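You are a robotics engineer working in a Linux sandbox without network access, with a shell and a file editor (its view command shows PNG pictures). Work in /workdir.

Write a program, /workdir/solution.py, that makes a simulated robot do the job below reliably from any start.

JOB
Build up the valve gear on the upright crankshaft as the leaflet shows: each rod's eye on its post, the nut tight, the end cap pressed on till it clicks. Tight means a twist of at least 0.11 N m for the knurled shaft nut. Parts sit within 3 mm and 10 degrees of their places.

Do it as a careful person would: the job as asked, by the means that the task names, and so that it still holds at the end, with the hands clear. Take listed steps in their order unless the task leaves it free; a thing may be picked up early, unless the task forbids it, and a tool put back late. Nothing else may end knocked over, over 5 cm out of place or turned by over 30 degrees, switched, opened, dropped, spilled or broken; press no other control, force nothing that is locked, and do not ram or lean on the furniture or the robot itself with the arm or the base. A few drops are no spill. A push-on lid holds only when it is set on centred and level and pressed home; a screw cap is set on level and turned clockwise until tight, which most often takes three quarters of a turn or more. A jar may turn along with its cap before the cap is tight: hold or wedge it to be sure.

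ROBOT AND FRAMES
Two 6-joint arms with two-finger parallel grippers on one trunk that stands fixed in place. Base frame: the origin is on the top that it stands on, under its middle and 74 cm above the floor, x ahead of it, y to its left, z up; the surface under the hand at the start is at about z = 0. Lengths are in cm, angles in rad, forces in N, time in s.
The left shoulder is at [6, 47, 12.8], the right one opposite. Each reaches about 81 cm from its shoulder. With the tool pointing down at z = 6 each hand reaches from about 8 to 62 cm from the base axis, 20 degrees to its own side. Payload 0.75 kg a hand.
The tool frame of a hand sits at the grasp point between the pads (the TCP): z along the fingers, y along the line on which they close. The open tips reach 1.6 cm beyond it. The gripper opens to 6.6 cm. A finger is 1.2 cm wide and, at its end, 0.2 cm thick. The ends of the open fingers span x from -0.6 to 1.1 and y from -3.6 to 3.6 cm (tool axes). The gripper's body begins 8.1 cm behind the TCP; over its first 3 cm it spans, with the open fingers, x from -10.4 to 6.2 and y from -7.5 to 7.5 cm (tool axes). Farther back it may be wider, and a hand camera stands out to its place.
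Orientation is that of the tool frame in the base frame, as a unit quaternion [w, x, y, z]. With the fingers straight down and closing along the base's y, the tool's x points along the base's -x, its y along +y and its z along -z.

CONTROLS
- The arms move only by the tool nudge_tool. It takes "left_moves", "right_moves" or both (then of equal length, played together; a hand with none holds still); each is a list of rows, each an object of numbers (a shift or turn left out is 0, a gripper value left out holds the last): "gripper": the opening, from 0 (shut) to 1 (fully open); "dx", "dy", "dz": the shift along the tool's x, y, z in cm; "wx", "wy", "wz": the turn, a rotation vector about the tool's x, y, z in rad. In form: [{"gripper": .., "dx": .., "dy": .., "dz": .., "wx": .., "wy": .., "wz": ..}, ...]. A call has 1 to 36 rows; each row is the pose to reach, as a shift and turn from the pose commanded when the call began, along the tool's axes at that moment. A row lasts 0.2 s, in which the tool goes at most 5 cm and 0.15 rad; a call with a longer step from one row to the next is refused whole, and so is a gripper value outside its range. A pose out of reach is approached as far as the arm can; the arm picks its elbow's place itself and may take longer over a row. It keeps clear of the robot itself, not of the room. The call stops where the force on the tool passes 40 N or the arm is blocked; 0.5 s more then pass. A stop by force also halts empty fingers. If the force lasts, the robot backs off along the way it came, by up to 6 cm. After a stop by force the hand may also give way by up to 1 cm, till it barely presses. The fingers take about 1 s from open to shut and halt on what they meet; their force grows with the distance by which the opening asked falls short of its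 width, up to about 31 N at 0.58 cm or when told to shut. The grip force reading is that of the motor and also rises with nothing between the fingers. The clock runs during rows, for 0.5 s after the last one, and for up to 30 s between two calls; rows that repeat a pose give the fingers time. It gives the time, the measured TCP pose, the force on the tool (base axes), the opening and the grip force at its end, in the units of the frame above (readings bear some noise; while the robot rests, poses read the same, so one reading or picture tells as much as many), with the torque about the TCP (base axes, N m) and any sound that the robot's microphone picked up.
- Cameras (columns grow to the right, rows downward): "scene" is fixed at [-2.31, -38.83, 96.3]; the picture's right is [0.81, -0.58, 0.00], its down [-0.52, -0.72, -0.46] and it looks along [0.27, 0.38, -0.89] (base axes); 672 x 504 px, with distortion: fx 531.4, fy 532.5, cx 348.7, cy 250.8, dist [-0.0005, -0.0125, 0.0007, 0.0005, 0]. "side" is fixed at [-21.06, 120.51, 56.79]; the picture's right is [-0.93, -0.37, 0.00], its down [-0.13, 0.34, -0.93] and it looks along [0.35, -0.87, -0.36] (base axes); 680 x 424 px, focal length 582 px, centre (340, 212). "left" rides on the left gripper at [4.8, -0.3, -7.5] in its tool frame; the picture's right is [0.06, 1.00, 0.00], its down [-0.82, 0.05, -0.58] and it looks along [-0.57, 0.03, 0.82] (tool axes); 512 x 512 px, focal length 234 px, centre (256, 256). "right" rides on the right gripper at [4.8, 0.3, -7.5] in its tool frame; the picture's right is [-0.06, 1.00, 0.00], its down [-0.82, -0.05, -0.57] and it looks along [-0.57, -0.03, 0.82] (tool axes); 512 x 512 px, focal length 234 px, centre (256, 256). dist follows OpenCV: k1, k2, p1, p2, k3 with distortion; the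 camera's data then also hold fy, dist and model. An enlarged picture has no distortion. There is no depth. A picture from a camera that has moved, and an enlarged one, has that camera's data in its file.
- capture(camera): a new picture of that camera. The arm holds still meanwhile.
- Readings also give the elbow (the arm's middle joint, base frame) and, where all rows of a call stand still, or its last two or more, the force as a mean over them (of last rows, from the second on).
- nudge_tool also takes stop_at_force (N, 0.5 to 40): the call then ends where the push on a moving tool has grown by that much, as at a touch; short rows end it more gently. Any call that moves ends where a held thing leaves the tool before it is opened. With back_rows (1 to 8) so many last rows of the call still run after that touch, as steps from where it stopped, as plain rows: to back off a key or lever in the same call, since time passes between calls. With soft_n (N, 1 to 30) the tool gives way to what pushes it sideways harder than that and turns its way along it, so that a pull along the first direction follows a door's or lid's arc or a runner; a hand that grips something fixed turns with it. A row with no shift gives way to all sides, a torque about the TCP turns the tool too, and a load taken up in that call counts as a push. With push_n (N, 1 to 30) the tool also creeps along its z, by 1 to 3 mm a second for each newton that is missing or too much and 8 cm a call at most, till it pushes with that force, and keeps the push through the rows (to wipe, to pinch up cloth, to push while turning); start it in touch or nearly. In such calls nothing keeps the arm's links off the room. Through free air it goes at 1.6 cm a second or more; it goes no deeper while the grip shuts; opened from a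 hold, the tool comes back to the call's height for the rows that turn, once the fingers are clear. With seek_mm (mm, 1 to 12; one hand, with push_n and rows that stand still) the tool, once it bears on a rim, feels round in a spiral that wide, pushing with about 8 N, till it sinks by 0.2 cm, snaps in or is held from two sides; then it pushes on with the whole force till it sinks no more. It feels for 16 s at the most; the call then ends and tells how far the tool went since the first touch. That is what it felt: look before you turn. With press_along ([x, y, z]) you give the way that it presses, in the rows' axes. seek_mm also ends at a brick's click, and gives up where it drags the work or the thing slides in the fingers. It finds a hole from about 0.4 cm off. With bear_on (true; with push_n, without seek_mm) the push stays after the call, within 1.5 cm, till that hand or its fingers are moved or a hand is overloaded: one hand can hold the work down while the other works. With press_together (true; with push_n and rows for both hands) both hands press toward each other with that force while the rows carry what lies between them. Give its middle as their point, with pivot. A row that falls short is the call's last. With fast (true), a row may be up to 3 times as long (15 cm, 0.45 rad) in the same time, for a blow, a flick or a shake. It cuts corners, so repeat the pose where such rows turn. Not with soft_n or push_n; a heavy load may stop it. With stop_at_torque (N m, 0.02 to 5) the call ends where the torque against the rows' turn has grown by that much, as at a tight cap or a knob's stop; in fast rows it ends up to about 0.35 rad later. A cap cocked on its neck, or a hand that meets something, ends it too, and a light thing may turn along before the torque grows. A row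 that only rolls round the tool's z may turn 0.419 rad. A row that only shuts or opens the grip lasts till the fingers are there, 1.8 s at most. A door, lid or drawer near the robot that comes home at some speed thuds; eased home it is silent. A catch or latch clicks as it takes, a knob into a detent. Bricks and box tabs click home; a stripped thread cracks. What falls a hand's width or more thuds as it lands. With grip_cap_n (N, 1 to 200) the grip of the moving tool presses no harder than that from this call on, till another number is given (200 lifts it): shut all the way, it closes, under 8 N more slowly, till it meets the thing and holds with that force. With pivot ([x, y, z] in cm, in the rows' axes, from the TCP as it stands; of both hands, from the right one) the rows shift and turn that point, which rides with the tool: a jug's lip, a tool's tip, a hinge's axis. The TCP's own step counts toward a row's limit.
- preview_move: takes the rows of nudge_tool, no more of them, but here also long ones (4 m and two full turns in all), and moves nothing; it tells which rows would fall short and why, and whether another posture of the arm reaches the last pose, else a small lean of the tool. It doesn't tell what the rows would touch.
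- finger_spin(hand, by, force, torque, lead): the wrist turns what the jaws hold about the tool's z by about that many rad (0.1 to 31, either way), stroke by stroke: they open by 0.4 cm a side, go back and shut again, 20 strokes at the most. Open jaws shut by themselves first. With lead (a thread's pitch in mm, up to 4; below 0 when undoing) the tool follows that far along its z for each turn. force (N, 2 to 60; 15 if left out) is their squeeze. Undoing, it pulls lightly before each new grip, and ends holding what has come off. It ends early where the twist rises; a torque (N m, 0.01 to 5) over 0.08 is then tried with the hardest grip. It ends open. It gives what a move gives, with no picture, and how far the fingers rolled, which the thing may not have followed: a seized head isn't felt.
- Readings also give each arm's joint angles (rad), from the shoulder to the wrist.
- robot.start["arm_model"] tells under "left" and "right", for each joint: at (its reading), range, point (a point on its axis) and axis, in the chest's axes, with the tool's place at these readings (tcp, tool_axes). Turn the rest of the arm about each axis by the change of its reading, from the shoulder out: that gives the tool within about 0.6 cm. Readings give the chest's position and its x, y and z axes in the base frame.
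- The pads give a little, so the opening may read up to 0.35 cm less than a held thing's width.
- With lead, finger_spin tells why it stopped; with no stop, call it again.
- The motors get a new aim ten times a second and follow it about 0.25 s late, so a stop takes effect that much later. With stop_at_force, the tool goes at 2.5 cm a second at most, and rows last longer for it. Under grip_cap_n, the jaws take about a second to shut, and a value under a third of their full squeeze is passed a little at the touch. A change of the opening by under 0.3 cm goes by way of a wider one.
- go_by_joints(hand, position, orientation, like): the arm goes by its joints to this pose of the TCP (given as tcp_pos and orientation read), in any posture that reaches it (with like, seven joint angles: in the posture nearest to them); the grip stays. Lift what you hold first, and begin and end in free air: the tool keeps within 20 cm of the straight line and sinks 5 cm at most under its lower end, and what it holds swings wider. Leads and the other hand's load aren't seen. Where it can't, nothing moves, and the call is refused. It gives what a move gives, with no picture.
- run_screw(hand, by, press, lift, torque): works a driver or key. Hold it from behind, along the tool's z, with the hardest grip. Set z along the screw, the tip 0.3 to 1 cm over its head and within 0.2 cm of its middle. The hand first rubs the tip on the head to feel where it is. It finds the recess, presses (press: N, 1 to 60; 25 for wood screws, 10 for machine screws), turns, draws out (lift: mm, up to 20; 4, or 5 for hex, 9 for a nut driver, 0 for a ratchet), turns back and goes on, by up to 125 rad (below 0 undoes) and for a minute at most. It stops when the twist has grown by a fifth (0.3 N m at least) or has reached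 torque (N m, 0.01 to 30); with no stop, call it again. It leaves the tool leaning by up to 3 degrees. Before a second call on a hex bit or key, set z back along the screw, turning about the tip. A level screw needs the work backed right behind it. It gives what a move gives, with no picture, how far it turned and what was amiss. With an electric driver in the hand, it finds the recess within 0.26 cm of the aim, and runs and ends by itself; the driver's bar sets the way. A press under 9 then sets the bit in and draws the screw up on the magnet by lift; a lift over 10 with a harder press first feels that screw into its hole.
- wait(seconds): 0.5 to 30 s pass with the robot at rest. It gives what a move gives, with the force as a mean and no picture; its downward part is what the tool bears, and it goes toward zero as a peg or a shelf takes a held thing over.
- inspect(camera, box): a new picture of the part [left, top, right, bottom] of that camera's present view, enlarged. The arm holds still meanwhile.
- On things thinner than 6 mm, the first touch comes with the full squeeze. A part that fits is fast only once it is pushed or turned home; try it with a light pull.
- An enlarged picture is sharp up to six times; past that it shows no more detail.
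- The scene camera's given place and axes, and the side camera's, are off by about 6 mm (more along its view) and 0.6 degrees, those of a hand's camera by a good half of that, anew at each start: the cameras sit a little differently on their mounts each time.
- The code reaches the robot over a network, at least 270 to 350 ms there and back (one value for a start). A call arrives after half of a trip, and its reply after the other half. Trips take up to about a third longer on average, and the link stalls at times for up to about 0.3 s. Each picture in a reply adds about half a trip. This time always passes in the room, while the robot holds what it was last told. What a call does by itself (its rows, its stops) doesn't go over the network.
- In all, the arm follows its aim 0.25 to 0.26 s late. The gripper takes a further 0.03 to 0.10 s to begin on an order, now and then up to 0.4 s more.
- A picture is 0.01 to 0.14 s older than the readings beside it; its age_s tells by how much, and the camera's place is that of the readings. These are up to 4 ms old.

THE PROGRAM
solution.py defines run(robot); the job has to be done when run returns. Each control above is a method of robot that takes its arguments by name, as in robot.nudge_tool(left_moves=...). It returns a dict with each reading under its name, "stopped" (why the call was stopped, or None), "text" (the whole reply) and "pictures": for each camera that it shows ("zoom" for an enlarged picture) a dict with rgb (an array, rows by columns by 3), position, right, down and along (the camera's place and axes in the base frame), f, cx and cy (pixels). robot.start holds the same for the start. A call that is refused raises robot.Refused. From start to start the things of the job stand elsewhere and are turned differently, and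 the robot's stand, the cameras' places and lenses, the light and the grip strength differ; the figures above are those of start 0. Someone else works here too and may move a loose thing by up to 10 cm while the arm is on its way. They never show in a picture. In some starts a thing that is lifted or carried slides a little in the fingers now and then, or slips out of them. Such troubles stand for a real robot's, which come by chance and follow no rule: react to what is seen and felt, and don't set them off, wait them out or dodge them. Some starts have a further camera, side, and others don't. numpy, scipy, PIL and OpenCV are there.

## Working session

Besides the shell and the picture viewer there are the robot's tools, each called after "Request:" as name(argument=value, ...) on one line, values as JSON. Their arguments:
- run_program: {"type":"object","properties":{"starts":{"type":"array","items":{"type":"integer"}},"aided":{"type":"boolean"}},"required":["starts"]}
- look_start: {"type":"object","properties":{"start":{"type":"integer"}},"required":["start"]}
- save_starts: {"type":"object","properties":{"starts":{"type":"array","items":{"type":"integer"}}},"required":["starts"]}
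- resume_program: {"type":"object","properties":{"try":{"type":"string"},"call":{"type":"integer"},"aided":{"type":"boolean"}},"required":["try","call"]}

Start 0 reads:
time: 0.0
left_tcp_pos: [31.27, 16.23, 23.55]
left_orientation: [-0.005, 0.003, 1.0, 0.005]
left_ft_force: [0.1, 1.0, 0.0]
left_torque: [-0.01, -0.01, 0.0]
left_grip_width: 6.6
left_grasp_force: 0.0
left_joint angles: [0.881, 0.143, 0.0, 1.367, 0.002, 1.648, 0.876]
left_elbow: [12.48, 39.19, 41.69]
right_tcp_pos: [32.64, -13.17, 23.46]
right_orientation: [-0.005, -0.003, 1.0, -0.005]
right_ft_force: [0.3, -0.3, -0.1]
right_torque: [0.0, 0.03, 0.0]
right_grip_width: 6.6
right_grasp_force: 0.1
right_joint angles: [0.902, 0.262, 0.0, 1.203, 0.003, 1.693, 0.897]
right_elbow: [14.4, -36.4, 40.2]
chest position: [0.02, 0.01, 12.79]
chest axes: [[1.0, 0.0, 0.0], [0.0, 1.0, 0.0], [0.0, 0.0, 1.0]]
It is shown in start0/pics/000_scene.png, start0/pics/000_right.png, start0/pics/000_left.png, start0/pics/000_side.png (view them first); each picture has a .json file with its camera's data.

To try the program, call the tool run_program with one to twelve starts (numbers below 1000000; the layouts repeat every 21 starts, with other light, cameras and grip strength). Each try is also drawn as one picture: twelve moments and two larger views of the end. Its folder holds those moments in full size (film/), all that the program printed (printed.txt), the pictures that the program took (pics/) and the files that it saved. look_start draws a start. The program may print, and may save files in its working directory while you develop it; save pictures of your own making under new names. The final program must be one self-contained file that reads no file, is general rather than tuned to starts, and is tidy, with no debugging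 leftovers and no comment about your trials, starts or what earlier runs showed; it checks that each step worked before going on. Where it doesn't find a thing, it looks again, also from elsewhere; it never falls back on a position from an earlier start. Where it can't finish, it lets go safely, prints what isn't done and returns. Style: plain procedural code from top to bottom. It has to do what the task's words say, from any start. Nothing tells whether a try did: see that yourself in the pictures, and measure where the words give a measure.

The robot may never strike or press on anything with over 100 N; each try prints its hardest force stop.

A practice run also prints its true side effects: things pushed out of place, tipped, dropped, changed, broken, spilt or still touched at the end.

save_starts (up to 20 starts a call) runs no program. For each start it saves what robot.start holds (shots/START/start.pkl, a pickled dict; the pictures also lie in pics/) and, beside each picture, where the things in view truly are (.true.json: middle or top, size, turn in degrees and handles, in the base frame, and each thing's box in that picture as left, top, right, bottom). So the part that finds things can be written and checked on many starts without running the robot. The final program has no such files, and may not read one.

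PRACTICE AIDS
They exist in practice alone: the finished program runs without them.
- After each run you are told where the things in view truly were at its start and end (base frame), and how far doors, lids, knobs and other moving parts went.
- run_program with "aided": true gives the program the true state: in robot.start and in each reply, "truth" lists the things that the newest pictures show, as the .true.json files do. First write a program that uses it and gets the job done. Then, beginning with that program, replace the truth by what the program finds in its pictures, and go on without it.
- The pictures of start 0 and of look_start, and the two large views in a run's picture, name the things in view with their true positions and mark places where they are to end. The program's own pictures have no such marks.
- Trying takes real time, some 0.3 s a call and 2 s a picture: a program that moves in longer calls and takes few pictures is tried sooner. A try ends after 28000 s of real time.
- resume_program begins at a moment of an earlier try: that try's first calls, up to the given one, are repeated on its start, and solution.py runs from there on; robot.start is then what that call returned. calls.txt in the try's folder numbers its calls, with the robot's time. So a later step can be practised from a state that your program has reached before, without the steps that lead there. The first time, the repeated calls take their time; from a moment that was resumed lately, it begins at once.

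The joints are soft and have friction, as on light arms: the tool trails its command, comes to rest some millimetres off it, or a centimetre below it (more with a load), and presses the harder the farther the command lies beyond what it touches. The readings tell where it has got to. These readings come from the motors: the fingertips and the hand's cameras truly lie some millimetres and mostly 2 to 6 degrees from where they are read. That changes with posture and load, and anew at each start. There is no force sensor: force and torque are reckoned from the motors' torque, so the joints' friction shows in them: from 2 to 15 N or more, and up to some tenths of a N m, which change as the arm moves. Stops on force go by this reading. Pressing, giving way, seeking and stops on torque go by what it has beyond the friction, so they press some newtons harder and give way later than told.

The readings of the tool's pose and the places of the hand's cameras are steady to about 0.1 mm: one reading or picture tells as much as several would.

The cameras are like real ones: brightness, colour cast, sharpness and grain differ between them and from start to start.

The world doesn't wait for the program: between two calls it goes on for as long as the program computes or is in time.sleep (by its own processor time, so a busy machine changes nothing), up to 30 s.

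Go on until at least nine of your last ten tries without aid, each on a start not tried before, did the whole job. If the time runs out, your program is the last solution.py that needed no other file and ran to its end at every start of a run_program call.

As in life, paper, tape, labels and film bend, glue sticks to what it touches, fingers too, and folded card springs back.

```bash
cd /workdir; ls -laR . | head -50; for f in start0/pics/*.json; do echo $f; cat $f; echo; done; nproc; free -g; python3 -V
```

```text
.:
total 16
drwxr-xr-x  4 agent agent 4096 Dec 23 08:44 .
drwxr-xr-x 22 root  root  4096 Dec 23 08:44 ..
drwxr-xr-x  2 agent agent 4096 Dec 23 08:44 pics
drwxr-xr-x  3 agent agent 4096 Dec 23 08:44 start0

./pics:
total 8
drwxr-xr-x 2 agent agent 4096 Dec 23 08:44 .
drwxr-xr-x 4 agent agent 4096 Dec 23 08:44 ..

./start0:
total 12
drwxr-xr-x 3 agent agent 4096 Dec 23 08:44 .
drwxr-xr-x 4 agent agent 4096 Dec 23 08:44 ..
drwxr-xr-x 2 agent agent 4096 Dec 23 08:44 pics

./start0/pics:
total 1736
drwxr-xr-x 2 agent agent   4096 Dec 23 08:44 .
drwxr-xr-x 3 agent agent   4096 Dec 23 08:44 ..
-rw-r--r-- 1 agent agent    193 Jan  1  1970 000_left.json
-rw-r--r-- 1 agent agent 332112 Jan  1  1970 000_left.png
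-rw-r--r-- 1 agent agent    198 Jan  1  1970 000_right.json
-rw-r--r-- 1 agent agent 377017 Jan  1  1970 000_right.png
-rw-r--r-- 1 agent agent    273 Jan  1  1970 000_scene.json
-rw-r--r-- 1 agent agent 565079 Jan  1  1970 000_scene.png
-rw-r--r-- 1 agent agent    196 Jan  1  1970 000_side.json
-rw-r--r-- 1 agent agent 470039 Jan  1  1970 000_side.png
start0/pics/000_left.json
{"position": [26.58, 15.92, 30.97], "right": [-0.0528, 0.9986, 0.0103], "down": [0.8236, 0.0377, 0.566], "along": [0.5648, 0.0383, -0.8243], "f": 234.0, "cx": 256.0, "cy": 256.0, "age_s": 0.03}
start0/pics/000_right.json
{"position": [27.84, -12.89, 30.87], "right": [0.0562, 0.9983, -0.0109], "down": [0.8235, -0.0402, 0.5658], "along": [0.5645, -0.0408, -0.8244], "f": 234.0, "cx": 256.0, "cy": 256.0, "age_s": 0.025}
start0/pics/000_scene.json
{"position": [-2.31, -38.83, 96.3], "right": [0.8124, -0.5831, 0.0], "down": [-0.5166, -0.7198, -0.4637], "along": [0.2704, 0.3767, -0.886], "f": 531.4, "cx": 348.7, "cy": 250.8, "fy": 532.5, "dist": [-0.0005, -0.0125, 0.0007, 0.0005, 0], "model": "radial", "age_s": 0.072}
start0/pics/000_side.json
{"position": [-21.06, 120.51, 56.79], "right": [-0.9286, -0.371, 0.0], "down": [-0.1343, 0.3361, -0.9322], "along": [0.3458, -0.8657, -0.362], "f": 582.5, "cx": 340.0, "cy": 212.0, "age_s": 0.073}
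2
               total        used        free      shared  buff/cache   available
Mem:               3           0           3           0           0           3
Swap:              0           0           0
Python 3.13.15
```

View /workdir/start0/pics/000_scene.png

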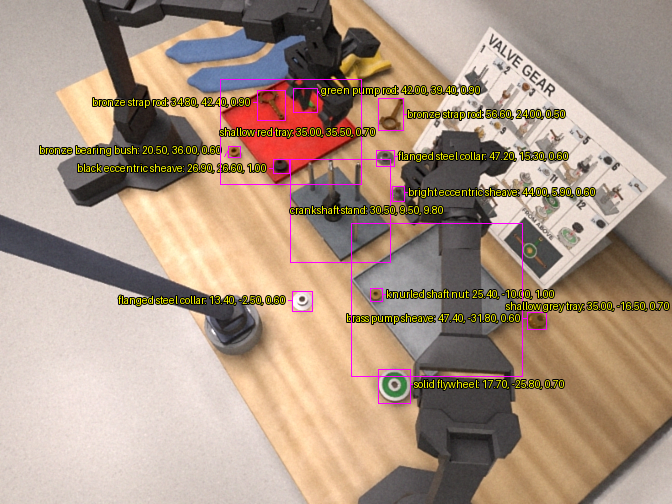

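View /workdir/start0/pics/000_right.png

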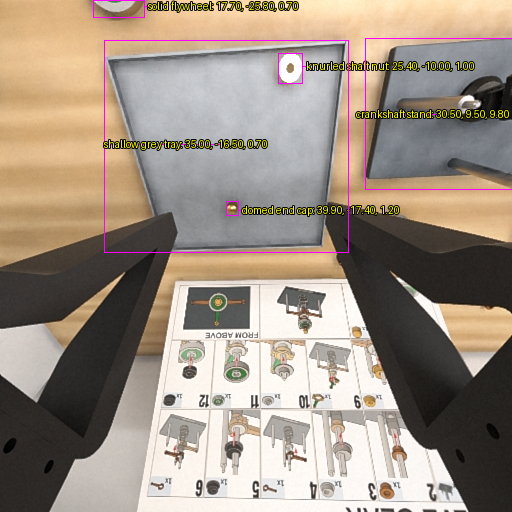

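View /workdir/start0/pics/000_left.png

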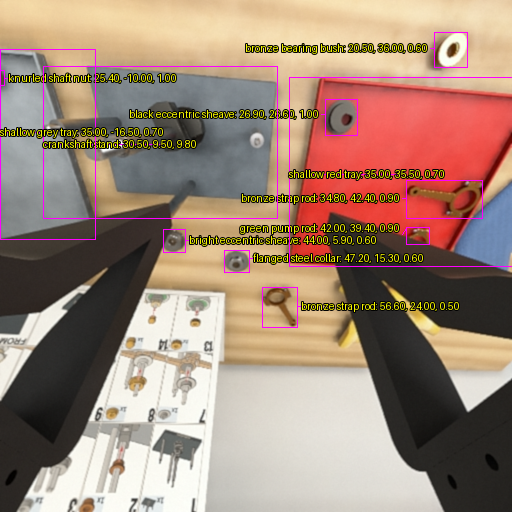

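View /workdir/start0/pics/000_side.png

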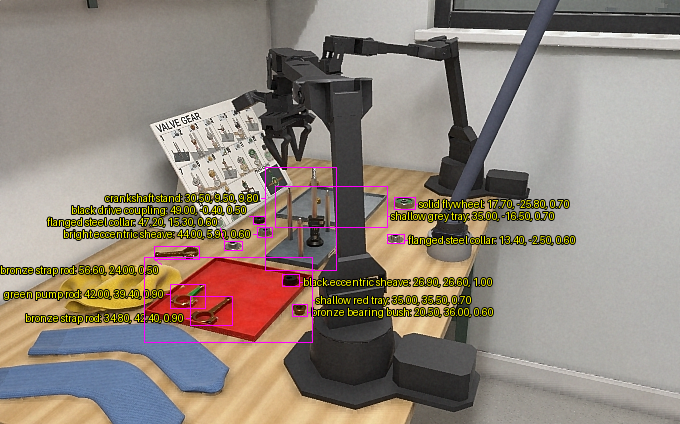

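Request:
save_starts(starts=[0,1,2,3,4,5,6,7,8,9,10,11,12,13,14,15,16,17,18,19])

```text
shots/0: start.pkl, pics/000_scene.true.json, pics/000_right.true.json, pics/000_left.true.json, pics/000_side.true.json
shots/1: start.pkl, pics/000_scene.true.json, pics/000_right.true.json, pics/000_left.true.json, pics/000_side.true.json
shots/2: start.pkl, pics/000_scene.true.json, pics/000_right.true.json, pics/000_left.true.json, pics/000_side.true.json
shots/3: start.pkl, pics/000_scene.true.json, pics/000_right.true.json, pics/000_left.true.json, pics/000_side.true.json
shots/4: start.pkl, pics/000_scene.true.json, pics/000_right.true.json, pics/000_left.true.json, pics/000_side.true.json
shots/5: start.pkl, pics/000_scene.true.json, pics/000_right.true.json, pics/000_left.true.json, pics/000_side.true.json
shots/6: start.pkl, pics/000_scene.true.json, pics/000_right.true.json, pics/000_left.true.json, pics/000_side.true.json
shots/7: start.pkl, pics/000_scene.true.json, pics/000_right.true.json, pics/000_left.true.json, pics/000_side.true.json
shots/8: start.pkl, pics/000_scene.true.json, pics/000_right.true.json, pics/000_left.true.json, pics/000_side.true.json
shots/9: start.pkl, pics/000_scene.true.json, pics/000_right.true.json, pics/000_left.true.json, pics/000_side.true.json
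shots/10: start.pkl, pics/000_scene.true.json, pics/000_right.true.json, pics/000_left.true.json, pics/000_side.true.json
shots/11: start.pkl, pics/000_scene.true.json, pics/000_right.true.json, pics/000_left.true.json, pics/000_side.true.json
shots/12: start.pkl, pics/000_scene.true.json, pics/000_right.true.json, pics/000_left.true.json, pics/000_side.true.json
shots/13: start.pkl, pics/000_scene.true.json, pics/000_right.true.json, pics/000_left.true.json, pics/000_side.true.json
shots/14: start.pkl, pics/000_scene.true.json, pics/000_right.true.json, pics/000_left.true.json, pics/000_side.true.json
shots/15: start.pkl, pics/000_scene.true.json, pics/000_right.true.json, pics/000_left.true.json, pics/000_side.true.json
shots/16: start.pkl, pics/000_scene.true.json, pics/000_right.true.json, pics/000_left.true.json, pics/000_side.true.json
shots/17: start.pkl, pics/000_scene.true.json, pics/000_right.true.json, pics/000_left.true.json, pics/000_side.true.json
shots/18: start.pkl, pics/000_scene.true.json, pics/000_right.true.json, pics/000_left.true.json, pics/000_side.true.json
shots/19: start.pkl, pics/000_scene.true.json, pics/000_right.true.json, pics/000_left.true.json, pics/000_side.true.json
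```

Request:
save_starts(starts=[20,21,22,42])

```text
shots/20: start.pkl, pics/000_scene.true.json, pics/000_right.true.json, pics/000_left.true.json, pics/000_side.true.json
shots/21: start.pkl, pics/000_scene.true.json, pics/000_right.true.json, pics/000_left.true.json, pics/000_side.true.json
shots/22: start.pkl, pics/000_scene.true.json, pics/000_right.true.json, pics/000_left.true.json, pics/000_side.true.json
shots/42: start.pkl, pics/000_scene.true.json, pics/000_right.true.json, pics/000_left.true.json, pics/000_side.true.json
```

```bash
cd /workdir; ls -R shots/0; cat shots/0/pics/000_scene.true.json; echo; python3 -c "
import pickle
d=pickle.load(open('shots/0/start.pkl','rb'))
for k,v in d.items():
    if k=='pictures':
        for c,p in v.items(): print(c,{a:(b if a!='rgb' else b.shape) for a,b in p.items()})
    else: print(k,':',v)
"; pip list 2>/dev/null
```

```text
shots/0:
pics
start.pkl

shots/0/pics:
000_left.json
000_left.png
000_left.true.json
000_right.json
000_right.png
000_right.true.json
000_scene.json
000_scene.png
000_scene.true.json
000_side.json
000_side.png
000_side.true.json
{"time_s": 0.0, "things": [{"name": "bronze bearing bush", "centre": [20.5, 36.0, 0.6], "size": [2.6, 2.6, 1.2], "yaw": -38.0, "tilt": 0, "foot_top_z": [0.0, 1.2], "box": [228, 146, 240, 157]}, {"name": "bright eccentric sheave", "centre": [44.0, 5.9, 0.6], "size": [3.5, 3.5, 1.2], "yaw": 143.0, "tilt": 0, "foot_top_z": [0.0, 1.2], "box": [392, 186, 404, 201]}, {"name": "bronze strap rod", "centre": [56.6, 24.0, 0.5], "size": [9.7, 4.8, 0.9], "yaw": 31.0, "tilt": 0, "foot_top_z": [0.0, 0.9], "box": [378, 98, 403, 130]}, {"name": "black eccentric sheave", "centre": [26.9, 26.6, 1.0], "size": [3.5, 3.5, 1.2], "yaw": -104.0, "tilt": 0, "foot_top_z": [0.4, 1.6], "box":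 [273, 159, 289, 173]}, {"name": "bronze strap rod", "centre": [34.8, 42.4, 0.9], "size": [9.7, 4.8, 0.9], "yaw": -96.0, "tilt": 0, "foot_top_z": [0.4, 1.3], "box": [257, 90, 285, 120]}, {"name": "flanged steel collar", "centre": [47.2, 15.3, 0.6], "size": [4.0, 4.0, 1.1], "yaw": 73.0, "tilt": 0, "foot_top_z": [0.0, 1.1], "box": [376, 150, 394, 166]}, {"name": "brass pump sheave", "centre": [47.4, -31.8, 0.6], "size": [3.5, 3.5, 1.2], "yaw": 73.0, "tilt": 0, "foot_top_z": [0.0, 1.2], "box": [527, 312, 546, 329]}, {"name": "green pump rod", "centre": [42.0, 39.4, 0.9], "size": [8.3, 4.8, 0.9], "yaw": -90.0, "tilt": 0, "foot_top_z": [0.5, 1.4], "box": [293, 88, 317, 112]}, {"name": "flanged steel collar", "centre": [13.4, -2.5, 0.6], "size": [4.0, 4.0, 1.1], "yaw": 62.0, "tilt": 0, "foot_top_z": [0.0, 1.1], "box": [292, 291, 312, 311]}, {"name": "solid flywheel", "centre": [17.7, -25.8, 0.7], "size": [5.7, 5.7, 1.4], "yaw": -89.0, "tilt": 0, "foot_top_z": [0.0, 1.4], "box": [378, 369, 410, 403]}, {"name": "black drive coupling", "centre": [49.0, -0.4, 0.5], "size": [3.0, 3.0, 1.0], "yaw": 126.0, "tilt": 0, "foot_top_z": [0.0, 1.0]}, {"name": "knurled shaft nut", "centre": [25.4, -10.0, 1.0], "size": [2.3, 2.3, 1.2], "yaw": -91.0, "tilt": 0, "foot_top_z": [0.4, 1.6], "box": [370, 288, 382, 301]}, {"name": "domed end cap", "centre": [39.9, -17.4, 1.2], "size": [1.6, 1.6, 1.6], "yaw": -143.0, "tilt": 0, "foot_top_z": [0.4, 2.0]}, {"name": "crankshaft stand", "centre": [30.5, 9.5, 9.8], "size": [19.0, 12.6, 19.7], "yaw": -90.0, "tilt": 0, "foot_top_z": [0.0, 19.7], "box": [290, 159, 390, 262]}, {"name": "shallow grey tray", "centre": [35.0, -16.5, 0.7], "size": [24.0, 23.0, 1.3], "yaw": -90.0, "tilt": 0, "foot_top_z": [0.0, 1.3], "box": [351, 223, 522, 376]}, {"name": "shallow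 red tray", "centre": [35.0, 35.5, 0.7], "size": [24.0, 23.0, 1.3], "yaw": -90.0, "tilt": 0, "foot_top_z": [0.0, 1.4], "box": [220, 79, 361, 184]}]}
stopped : None
text : time: 0.0
left_tcp_pos: [31.27, 16.23, 23.55]
left_orientation: [-0.005, 0.003, 1.0, 0.005]
left_ft_force: [0.1, 1.0, 0.0]
left_torque: [-0.01, -0.01, 0.0]
left_grip_width: 6.6
left_grasp_force: 0.0
left_joint angles: [0.881, 0.143, 0.0, 1.367, 0.002, 1.648, 0.876]
left_elbow: [12.48, 39.19, 41.69]
right_tcp_pos: [32.64, -13.17, 23.46]
right_orientation: [-0.005, -0.003, 1.0, -0.005]
right_ft_force: [0.3, -0.3, -0.1]
right_torque: [0.0, 0.03, 0.0]
right_grip_width: 6.6
right_grasp_force: 0.1
right_joint angles: [0.902, 0.262, 0.0, 1.203, 0.003, 1.693, 0.897]
right_elbow: [14.4, -36.4, 40.2]
chest position: [0.02, 0.01, 12.79]
chest axes: [[1.0, 0.0, 0.0], [0.0, 1.0, 0.0], [0.0, 0.0, 1.0]]
time : 0.0
left_tcp_pos : [31.27, 16.23, 23.55]
left_orientation : [-0.005, 0.003, 1.0, 0.005]
left_ft_force : [0.1, 1.0, 0.0]
left_torque : [-0.01, -0.01, 0.0]
left_grip_width : 6.6
left_grasp_force : 0.0
left_joint angles : [0.881, 0.143, 0.0, 1.367, 0.002, 1.648, 0.876]
left_elbow : [12.48, 39.19, 41.69]
right_tcp_pos : [32.64, -13.17, 23.46]
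right_orientation : [-0.005, -0.003, 1.0, -0.005]
right_ft_force : [0.3, -0.3, -0.1]
right_torque : [0.0, 0.03, 0.0]
right_grip_width : 6.6
right_grasp_force : 0.1
right_joint angles : [0.902, 0.262, 0.0, 1.203, 0.003, 1.693, 0.897]
right_elbow : [14.4, -36.4, 40.2]
chest position : [0.02, 0.01, 12.79]
chest axes : [[1.0, 0.0, 0.0], [0.0, 1.0, 0.0], [0.0, 0.0, 1.0]]
scene {'position': array([ -2.31, -38.83,  96.3 ]), 'right': array([ 0.8124, -0.5831,  0.    ]), 'down': array([-0.5166, -0.7198, -0.4637]), 'along': array([ 0.2704,  0.3767, -0.886 ]), 'f': 531.4, 'cx': 348.7, 'cy': 250.8, 'fy': 532.5, 'dist': array([-0.0005, -0.0125,  0.0007,  0.0005,  0.    ]), 'model': 'radial', 'age_s': 0.072, 'rgb': (504, 672, 3)}
right {'position': array([ 27.84, -12.89,  30.87]), 'right': array([ 0.0562,  0.9983, -0.0109]), 'down': array([ 0.8235, -0.0402,  0.5658]), 'along': array([ 0.5645, -0.0408, -0.8244]), 'f': 234.0, 'cx': 256.0, 'cy': 256.0, 'age_s': 0.025, 'rgb': (512, 512, 3)}
left {'position': array([26.58, 15.92, 30.97]), 'right': array([-0.0528,  0.9986,  0.0103]), 'down': array([0.8236, 0.0377, 0.566 ]), 'along': array([ 0.5648,  0.0383, -0.8243]), 'f': 234.0, 'cx': 256.0, 'cy': 256.0, 'age_s': 0.03, 'rgb': (512, 512, 3)}
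side {'position': array([-21.06, 120.51,  56.79]), 'right': array([-0.9286, -0.371 ,  0.    ]), 'down': array([-0.1343,  0.3361, -0.9322]), 'along': array([ 0.3458, -0.8657, -0.362 ]), 'f': 582.5, 'cx': 340.0, 'cy': 212.0, 'age_s': 0.073, 'rgb': (424, 680, 3)}
arm_model : {'left': {'at': [0.88209, 0.14259, 0.0, 1.36589, 0.00244, 1.64759, 0.87563], 'range': [[-3.05433, 3.05433], [-1.81514, 1.22173], [0.0, 0.0], [0.03491, 3.10669], [-3.05433, 3.05433], [-1.8326, 2.19911], [-3.05433, 3.05433]], 'point': [[6.0, 47.0, -4.8], [6.0, 47.0, 0.0], [6.0, 47.0, 0.0], [12.46, 39.16, 28.85], [25.14, 23.74, 30.1], [31.48, 16.04, 30.72], [31.37, 16.14, 20.24]], 'axis': [[0.0, 0.0, -1.0], [0.7721, 0.6355, 0.0], [0.0, 0.0, 0.0], [0.7721, 0.6355, 0.0], [-0.6342, 0.7706, -0.0622], [0.7722, 0.6354, -0.0025], [0.0112, -0.0096, 0.9999]], 'slides': [False, False, False, False, False, False, False], 'tcp': [31.27, 16.23, 10.75], 'tool_axes': [[-0.9999, 0.0058, 0.0104], [0.0059, 0.9999, 0.0096], [-0.0104, 0.0096, -0.9999]]}, 'right': {'at': [0.90216, 0.26197, 0.0, 1.20201, 0.00279, 1.69297, 0.89692], 'range': [[-3.05433, 3.05433], [-1.81514, 1.22173], [0.0, 0.0], [0.03491, 3.10669], [-3.05433, 3.05433], [-1.8326, 2.19911], [-3.05433, 3.05433]], 'point': [[6.0, -47.0, -4.8], [6.0, -47.0, 0.0], [6.0, -47.0, 0.0], [14.38, -36.39, 27.44], [26.71, -20.79, 29.57], [32.87, -12.98, 30.63], [32.75, -13.09, 20.16]], 'axis': [[0.0, 0.0, 1.0], [-0.7847, 0.6199, 0.0], [0.0, 0.0, 0.0], [-0.7847, 0.6199, 0.0], [0.6164, 0.7802, 0.1065], [-0.7849, 0.6197, 0.0028], [-0.0118, -0.0103, -0.9999]], 'slides': [False, False, False, False, False, False, False], 'tcp': [32.65, -13.19, 10.66], 'tool_axes': [[-0.9999, -0.0047, 0.011], [-0.0048, 0.9999, -0.0103], [-0.011, -0.0103, -0.9999]]}}
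```

```bash
cd /workdir; python3 -c "
import numpy, scipy, cv2, PIL; print(numpy.__version__, scipy.__version__, cv2.__version__, PIL.__version__)
import pkgutil; print([m.name for m in pkgutil.iter_modules() if 'site-packages' in str(m.module_finder)])
"; which gcc g++ cc
python3 -c "
import pickle, numpy as np, cv2
ims=[]
for s in range(21):
    d=pickle.load(open(f'shots/{s}/start.pkl','rb'))
    im=d['pictures']['scene']['rgb'].copy()
    cv2.putText(im,str(s),(10,30),0,1,(255,0,0),2)
    ims.append(im)
    print(s, list(d['pictures']), d['pictures']['scene']['position'], d['pictures']['scene']['f'], d['left_tcp_pos'], d['right_tcp_pos'], d['chest position'], d['arm_model']['left']['point'][1], d['arm_model']['right']['point'][1])
for k in range(4):
    sub=ims[k*6:k*6+6]
    while len(sub)<6: sub.append(np.zeros_like(ims[0]))
    m=np.vstack([np.hstack(sub[:3]),np.hstack(sub[3:])])
    cv2.imwrite(f'/tmp/m{k}.png',m[:,:,::-1])
"
```

```text
2.3.5 1.16.1 4.12.0 12.3.0
['OpenGL', 'PIL', 'absl', 'etils', 'fsspec', 'glfw', 'importlib_resources', 'mujoco', 'numpy', 'scipy', 'typing_extensions', 'zipp']
0 ['scene', 'right', 'left', 'side'] [ -2.31 -38.83  96.3 ] 531.4 [31.27, 16.23, 23.55] [32.64, -13.17, 23.46] [0.02, 0.01, 12.79] [6.0, 47.0, 0.0] [6.0, -47.0, 0.0]
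1 ['scene', 'right', 'left', 'side'] [-8.77 -0.25 64.93] 311.3 [34.26, 8.28, 23.41] [29.95, -18.8, 30.15] [0.0, 0.0, 12.8] [6.0, 47.0, 0.0] [6.0, -47.0, 0.0]
2 ['scene', 'right', 'left', 'side'] [ 40.72 101.05  95.37] 696.0 [31.32, 16.28, 26.78] [33.84, -10.12, 25.68] [-0.01, -0.0, 12.8] [6.0, 47.0, 0.0] [6.0, -47.0, 0.0]
3 ['scene', 'right', 'left', 'side'] [-25.46  71.13 116.12] 696.0 [33.64, 10.62, 25.88] [34.77, -23.07, 23.59] [0.01, 0.02, 12.79] [6.0, 47.0, 0.0] [6.0, -47.0, 0.0]
4 ['scene', 'right', 'left', 'side'] [ 44.11 101.52  90.49] 696.0 [33.86, 9.72, 23.46] [30.48, -17.67, 23.53] [-0.01, 0.01, 12.81] [6.0, 47.0, 0.0] [6.0, -47.0, 0.0]
5 ['scene', 'right', 'left', 'side'] [-29.59  52.19  72.03] 696.0 [32.19, 26.68, 29.2] [28.03, -6.76, 28.37] [-0.01, -0.02, 12.8] [6.0, 47.0, 0.0] [6.0, -47.0, 0.0]
6 ['scene', 'right', 'left', 'side'] [-33.02  61.26  71.95] 613.5 [31.2, 16.55, 27.26] [32.56, -13.68, 23.52] [0.02, -0.0, 12.8] [6.0, 47.0, 0.0] [6.0, -47.0, 0.0]
7 ['scene', 'right', 'left', 'side'] [49.7  65.02 84.94] 514.3 [31.64, 15.65, 23.48] [26.92, -10.3, 27.83] [0.02, -0.02, 12.81] [6.0, 47.0, 0.0] [6.0, -47.0, 0.0]
8 ['scene', 'right', 'left', 'side'] [-29.32  56.75  63.58] 637.2 [31.34, 16.17, 23.51] [26.6, -11.13, 28.29] [-0.0, -0.01, 12.79] [6.0, 47.0, 0.0] [6.0, -47.0, 0.0]
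9 ['scene', 'right', 'left', 'side'] [ -9.76 -48.26  81.01] 564.0 [35.61, 21.77, 23.53] [32.84, -13.01, 23.5] [0.0, -0.0, 12.8] [6.0, 47.0, 0.0] [6.0, -47.0, 0.0]
10 ['scene', 'right', 'left', 'side'] [-40.43  51.84  65.83] 641.4 [34.67, 6.32, 23.38] [28.59, -20.81, 30.67] [0.0, -0.0, 12.8] [6.0, 47.0, 0.0] [6.0, -47.0, 0.0]
11 ['scene', 'right', 'left', 'side'] [-22.74  46.37  93.31] 671.0 [31.06, 16.77, 25.69] [31.77, -15.27, 23.53] [0.01, -0.01, 12.8] [6.0, 47.0, 0.0] [6.0, -47.0, 0.0]
12 ['scene', 'right', 'left', 'side'] [ 47.74 -39.1   90.23] 471.7 [31.0, 28.07, 29.18] [28.78, -2.56, 23.34] [0.01, 0.01, 12.78] [6.0, 47.0, 0.0] [6.0, -47.0, 0.0]
13 ['scene', 'right', 'left', 'side'] [ 34.95  95.55 105.8 ] 671.6 [27.76, 7.7, 27.49] [32.36, -13.94, 23.43] [0.0, 0.01, 12.79] [6.0, 47.0, 0.0] [6.0, -47.0, 0.0]
14 ['scene', 'right', 'left', 'side'] [-17.2  -48.07  92.91] 564.2 [32.64, 13.25, 23.44] [33.61, -10.67, 23.43] [0.01, 0.02, 12.8] [6.0, 47.0, 0.0] [6.0, -47.0, 0.0]
15 ['scene', 'right', 'left', 'side'] [ 41.54 105.79  91.34] 696.0 [31.83, 15.18, 23.51] [33.2, -11.9, 23.46] [-0.01, -0.0, 12.8] [6.0, 47.0, 0.0] [6.0, -47.0, 0.0]
16 ['scene', 'right', 'left', 'side'] [38.93 69.71 78.11] 545.4 [29.5, 19.39, 25.63] [33.26, -11.6, 25.84] [0.02, -0.01, 12.79] [6.0, 47.0, 0.0] [6.0, -47.0, 0.0]
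17 ['scene', 'right', 'left', 'side'] [-21.18 -51.42  68.94] 610.1 [33.83, 9.77, 23.41] [26.27, -11.94, 28.9] [0.02, 0.0, 12.8] [6.0, 47.0, 0.0] [6.0, -47.0, 0.0]
18 ['scene', 'right', 'left', 'side'] [47.11 54.31 92.24] 477.6 [31.73, 15.5, 23.47] [31.76, -15.57, 27.85] [-0.01, -0.01, 12.78] [6.0, 47.0, 0.0] [6.0, -47.0, 0.0]
19 ['scene', 'right', 'left', 'side'] [ 17.61  77.41 122.52] 696.0 [33.31, 11.53, 23.41] [31.88, -14.99, 23.47] [0.0, -0.01, 12.79] [6.0, 47.0, 0.0] [6.0, -47.0, 0.0]
20 ['scene', 'right', 'left', 'side'] [-26.7  -48.13  69.85] 644.3 [32.07, 14.73, 23.52] [32.04, -14.65, 23.49] [0.01, -0.01, 12.81] [6.0, 47.0, 0.0] [6.0, -47.0, 0.0]which: no gcc in (/usr/local/sbin:/usr/local/bin:/usr/sbin:/usr/bin:/sbin:/bin)
which: no g++ in (/usr/local/sbin:/usr/local/bin:/usr/sbin:/usr/bin:/sbin:/bin)
which: no cc in (/usr/local/sbin:/usr/local/bin:/usr/sbin:/usr/bin:/sbin:/bin)
```

View /tmp/m0.png

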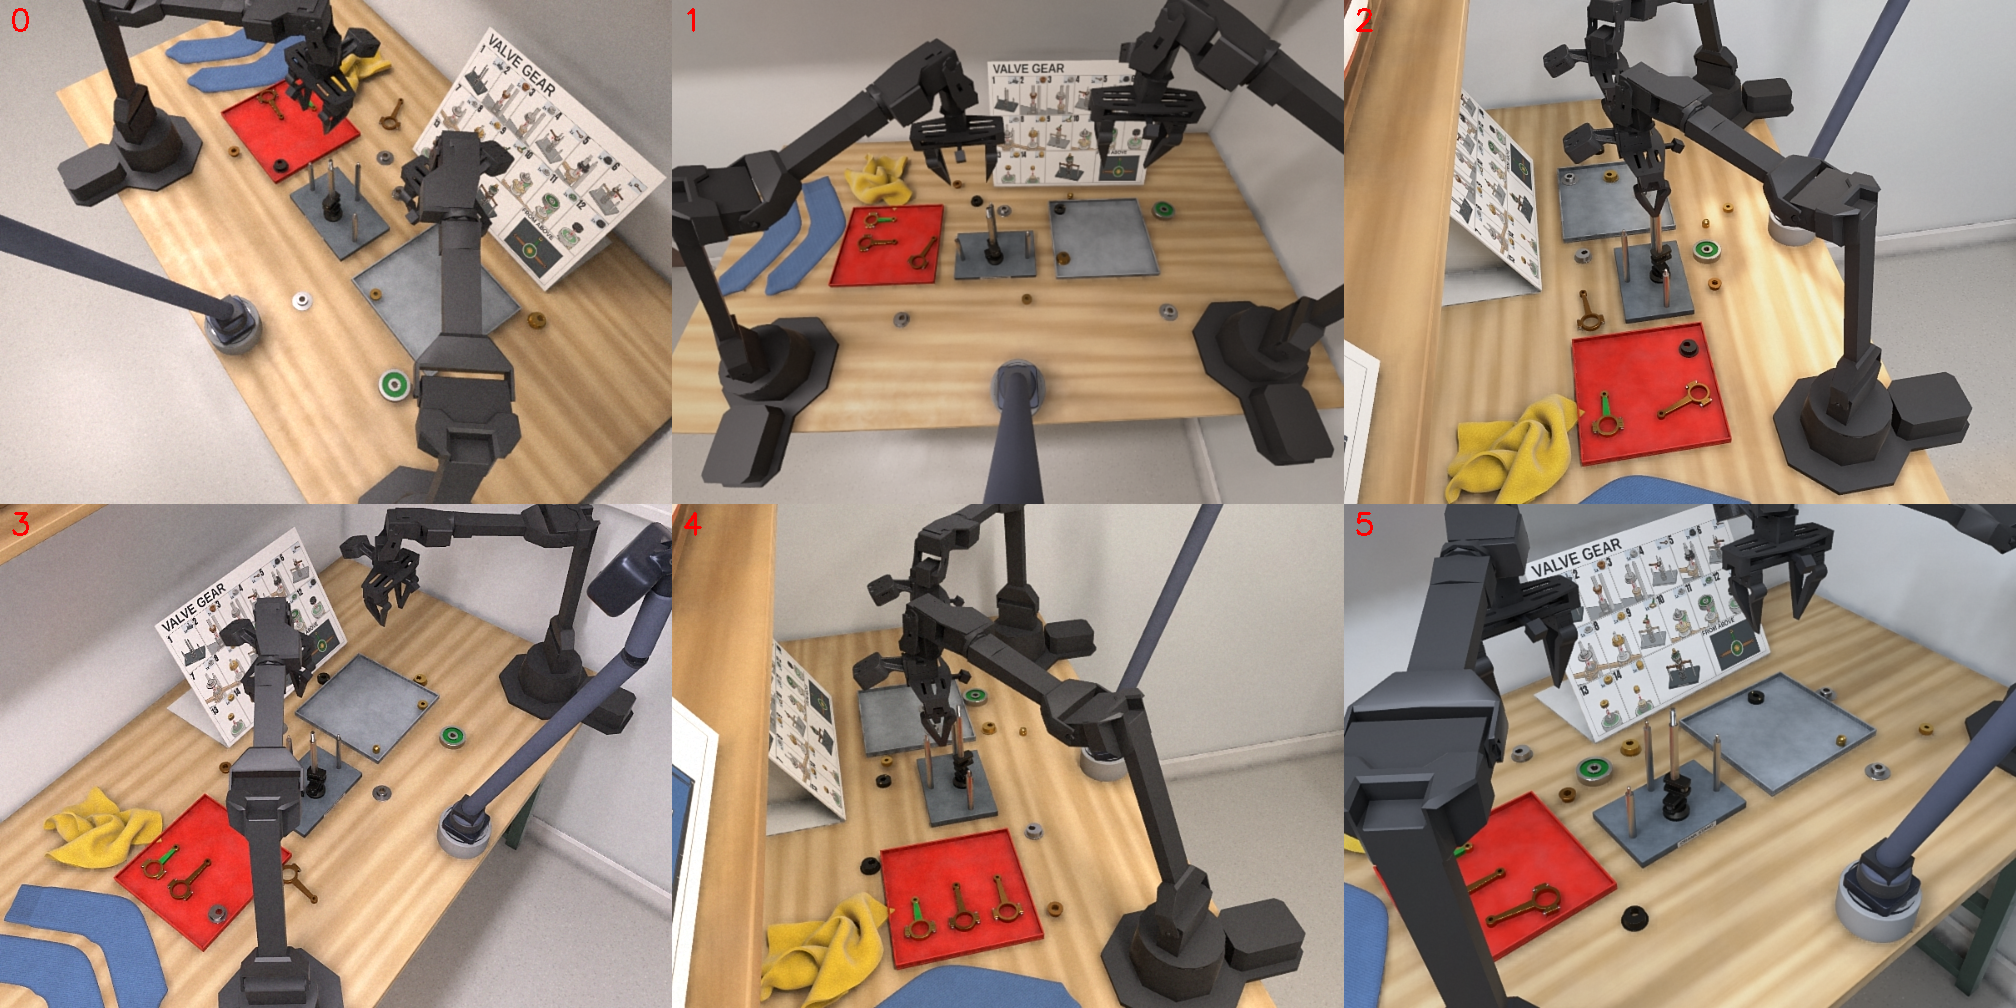

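View /tmp/m1.png

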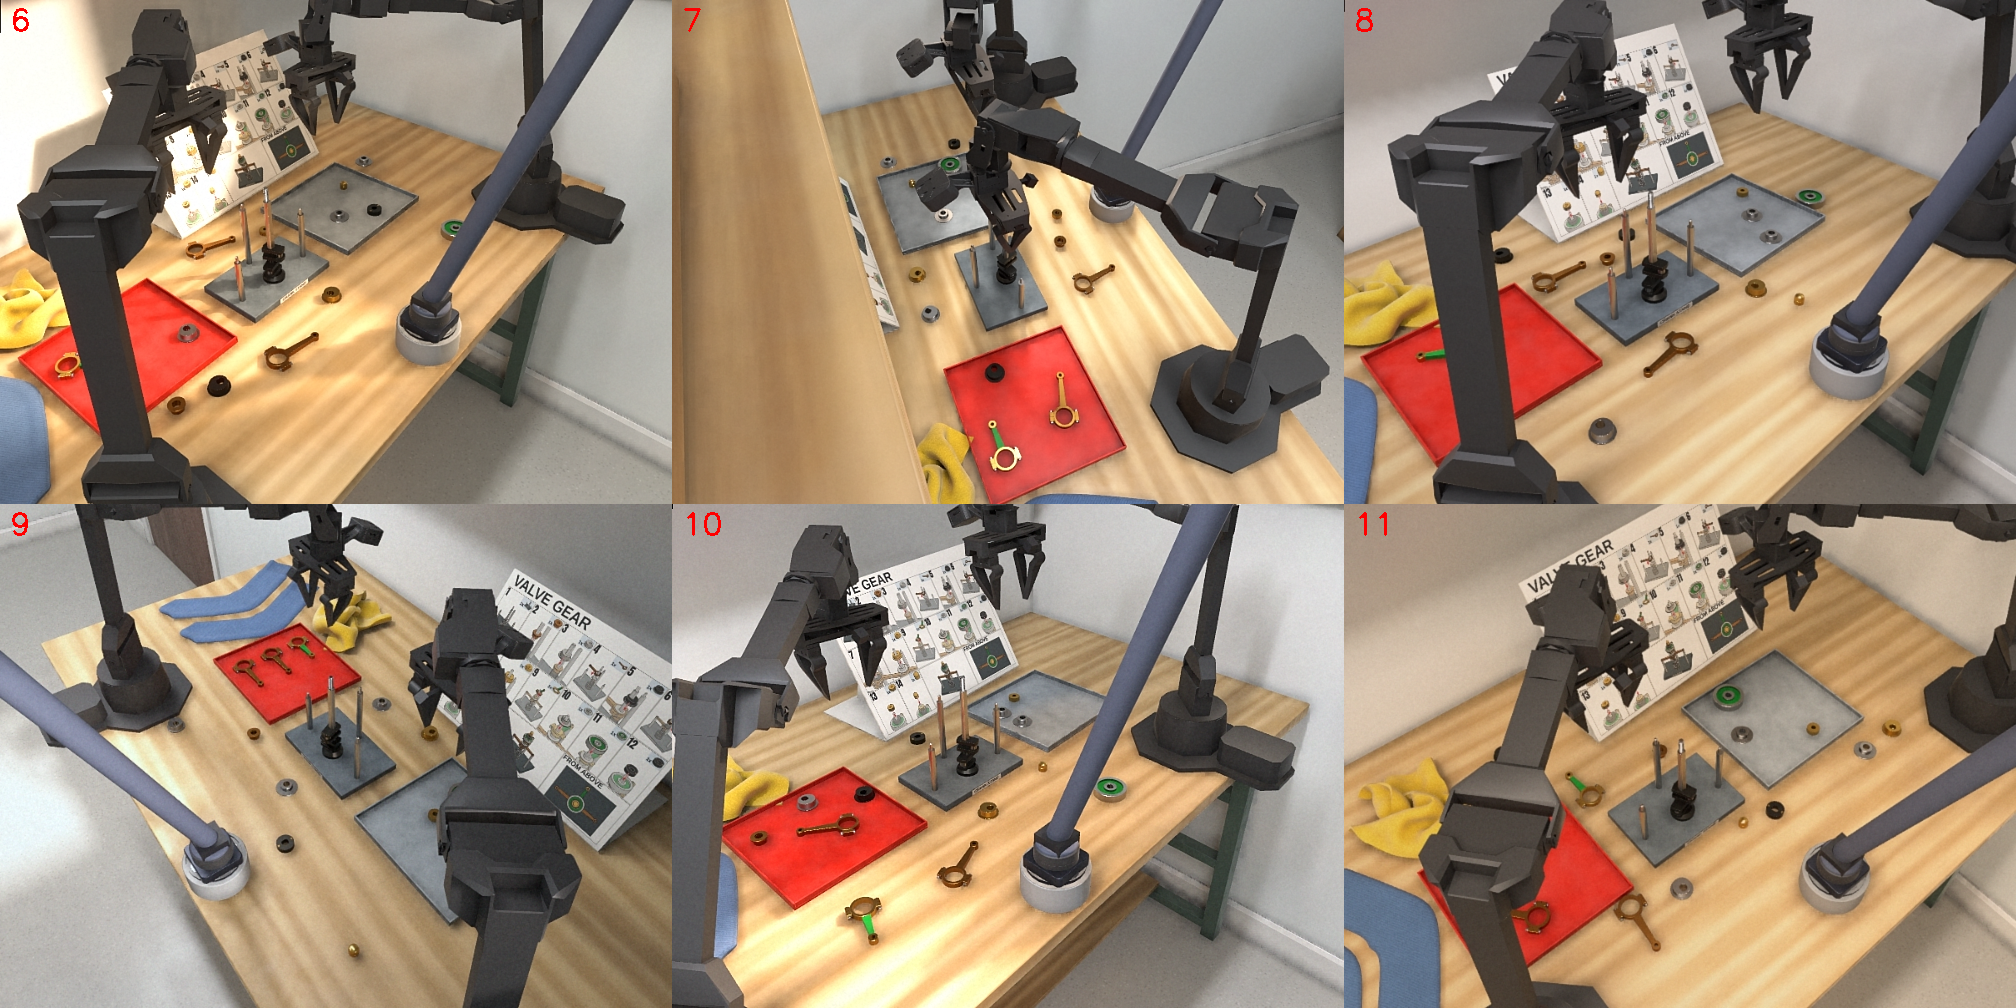

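```bash
cd /workdir; cat > /tmp/lay.py <<'E'
import json,glob,collections
allp=collections.defaultdict(list)
for s in list(range(21))+[21,22,42]:
    seen={}
    for f in glob.glob(f'shots/{s}/pics/*.true.json'):
        for t in json.load(open(f))['things']:
            seen[(t['name'],tuple(t['centre']))]=t
    for (n,c),t in sorted(seen.items()):
        allp[n].append((s,c[0],c[1],c[2],t['yaw'],t['tilt']))
    if s in(0,):
        keys=set()
        for t in seen.values(): keys|=set(t)
        print(keys)
for n,l in allp.items():
    print(n,len(l))
    print('   '+' '.join(f"{s}:({x:.0f},{y:.0f},{z},{yaw:.0f}{',T%d'%ti if ti else ''})" for s,x,y,z,yaw,ti in l))
E
python3 /tmp/lay.py; python3 -c "import mujoco; print(mujoco.__version__)"
```

```text
{'tilt', 'box', 'foot_top_z', 'centre', 'size', 'name', 'yaw'}
3.10.0Traceback (most recent call last):
  File "/tmp/lay.py", line 9, in <module>
    allp[n].append((s,c[0],c[1],c[2],t['yaw'],t['tilt']))
                                     ~^^^^^^^
KeyError: 'yaw'
```

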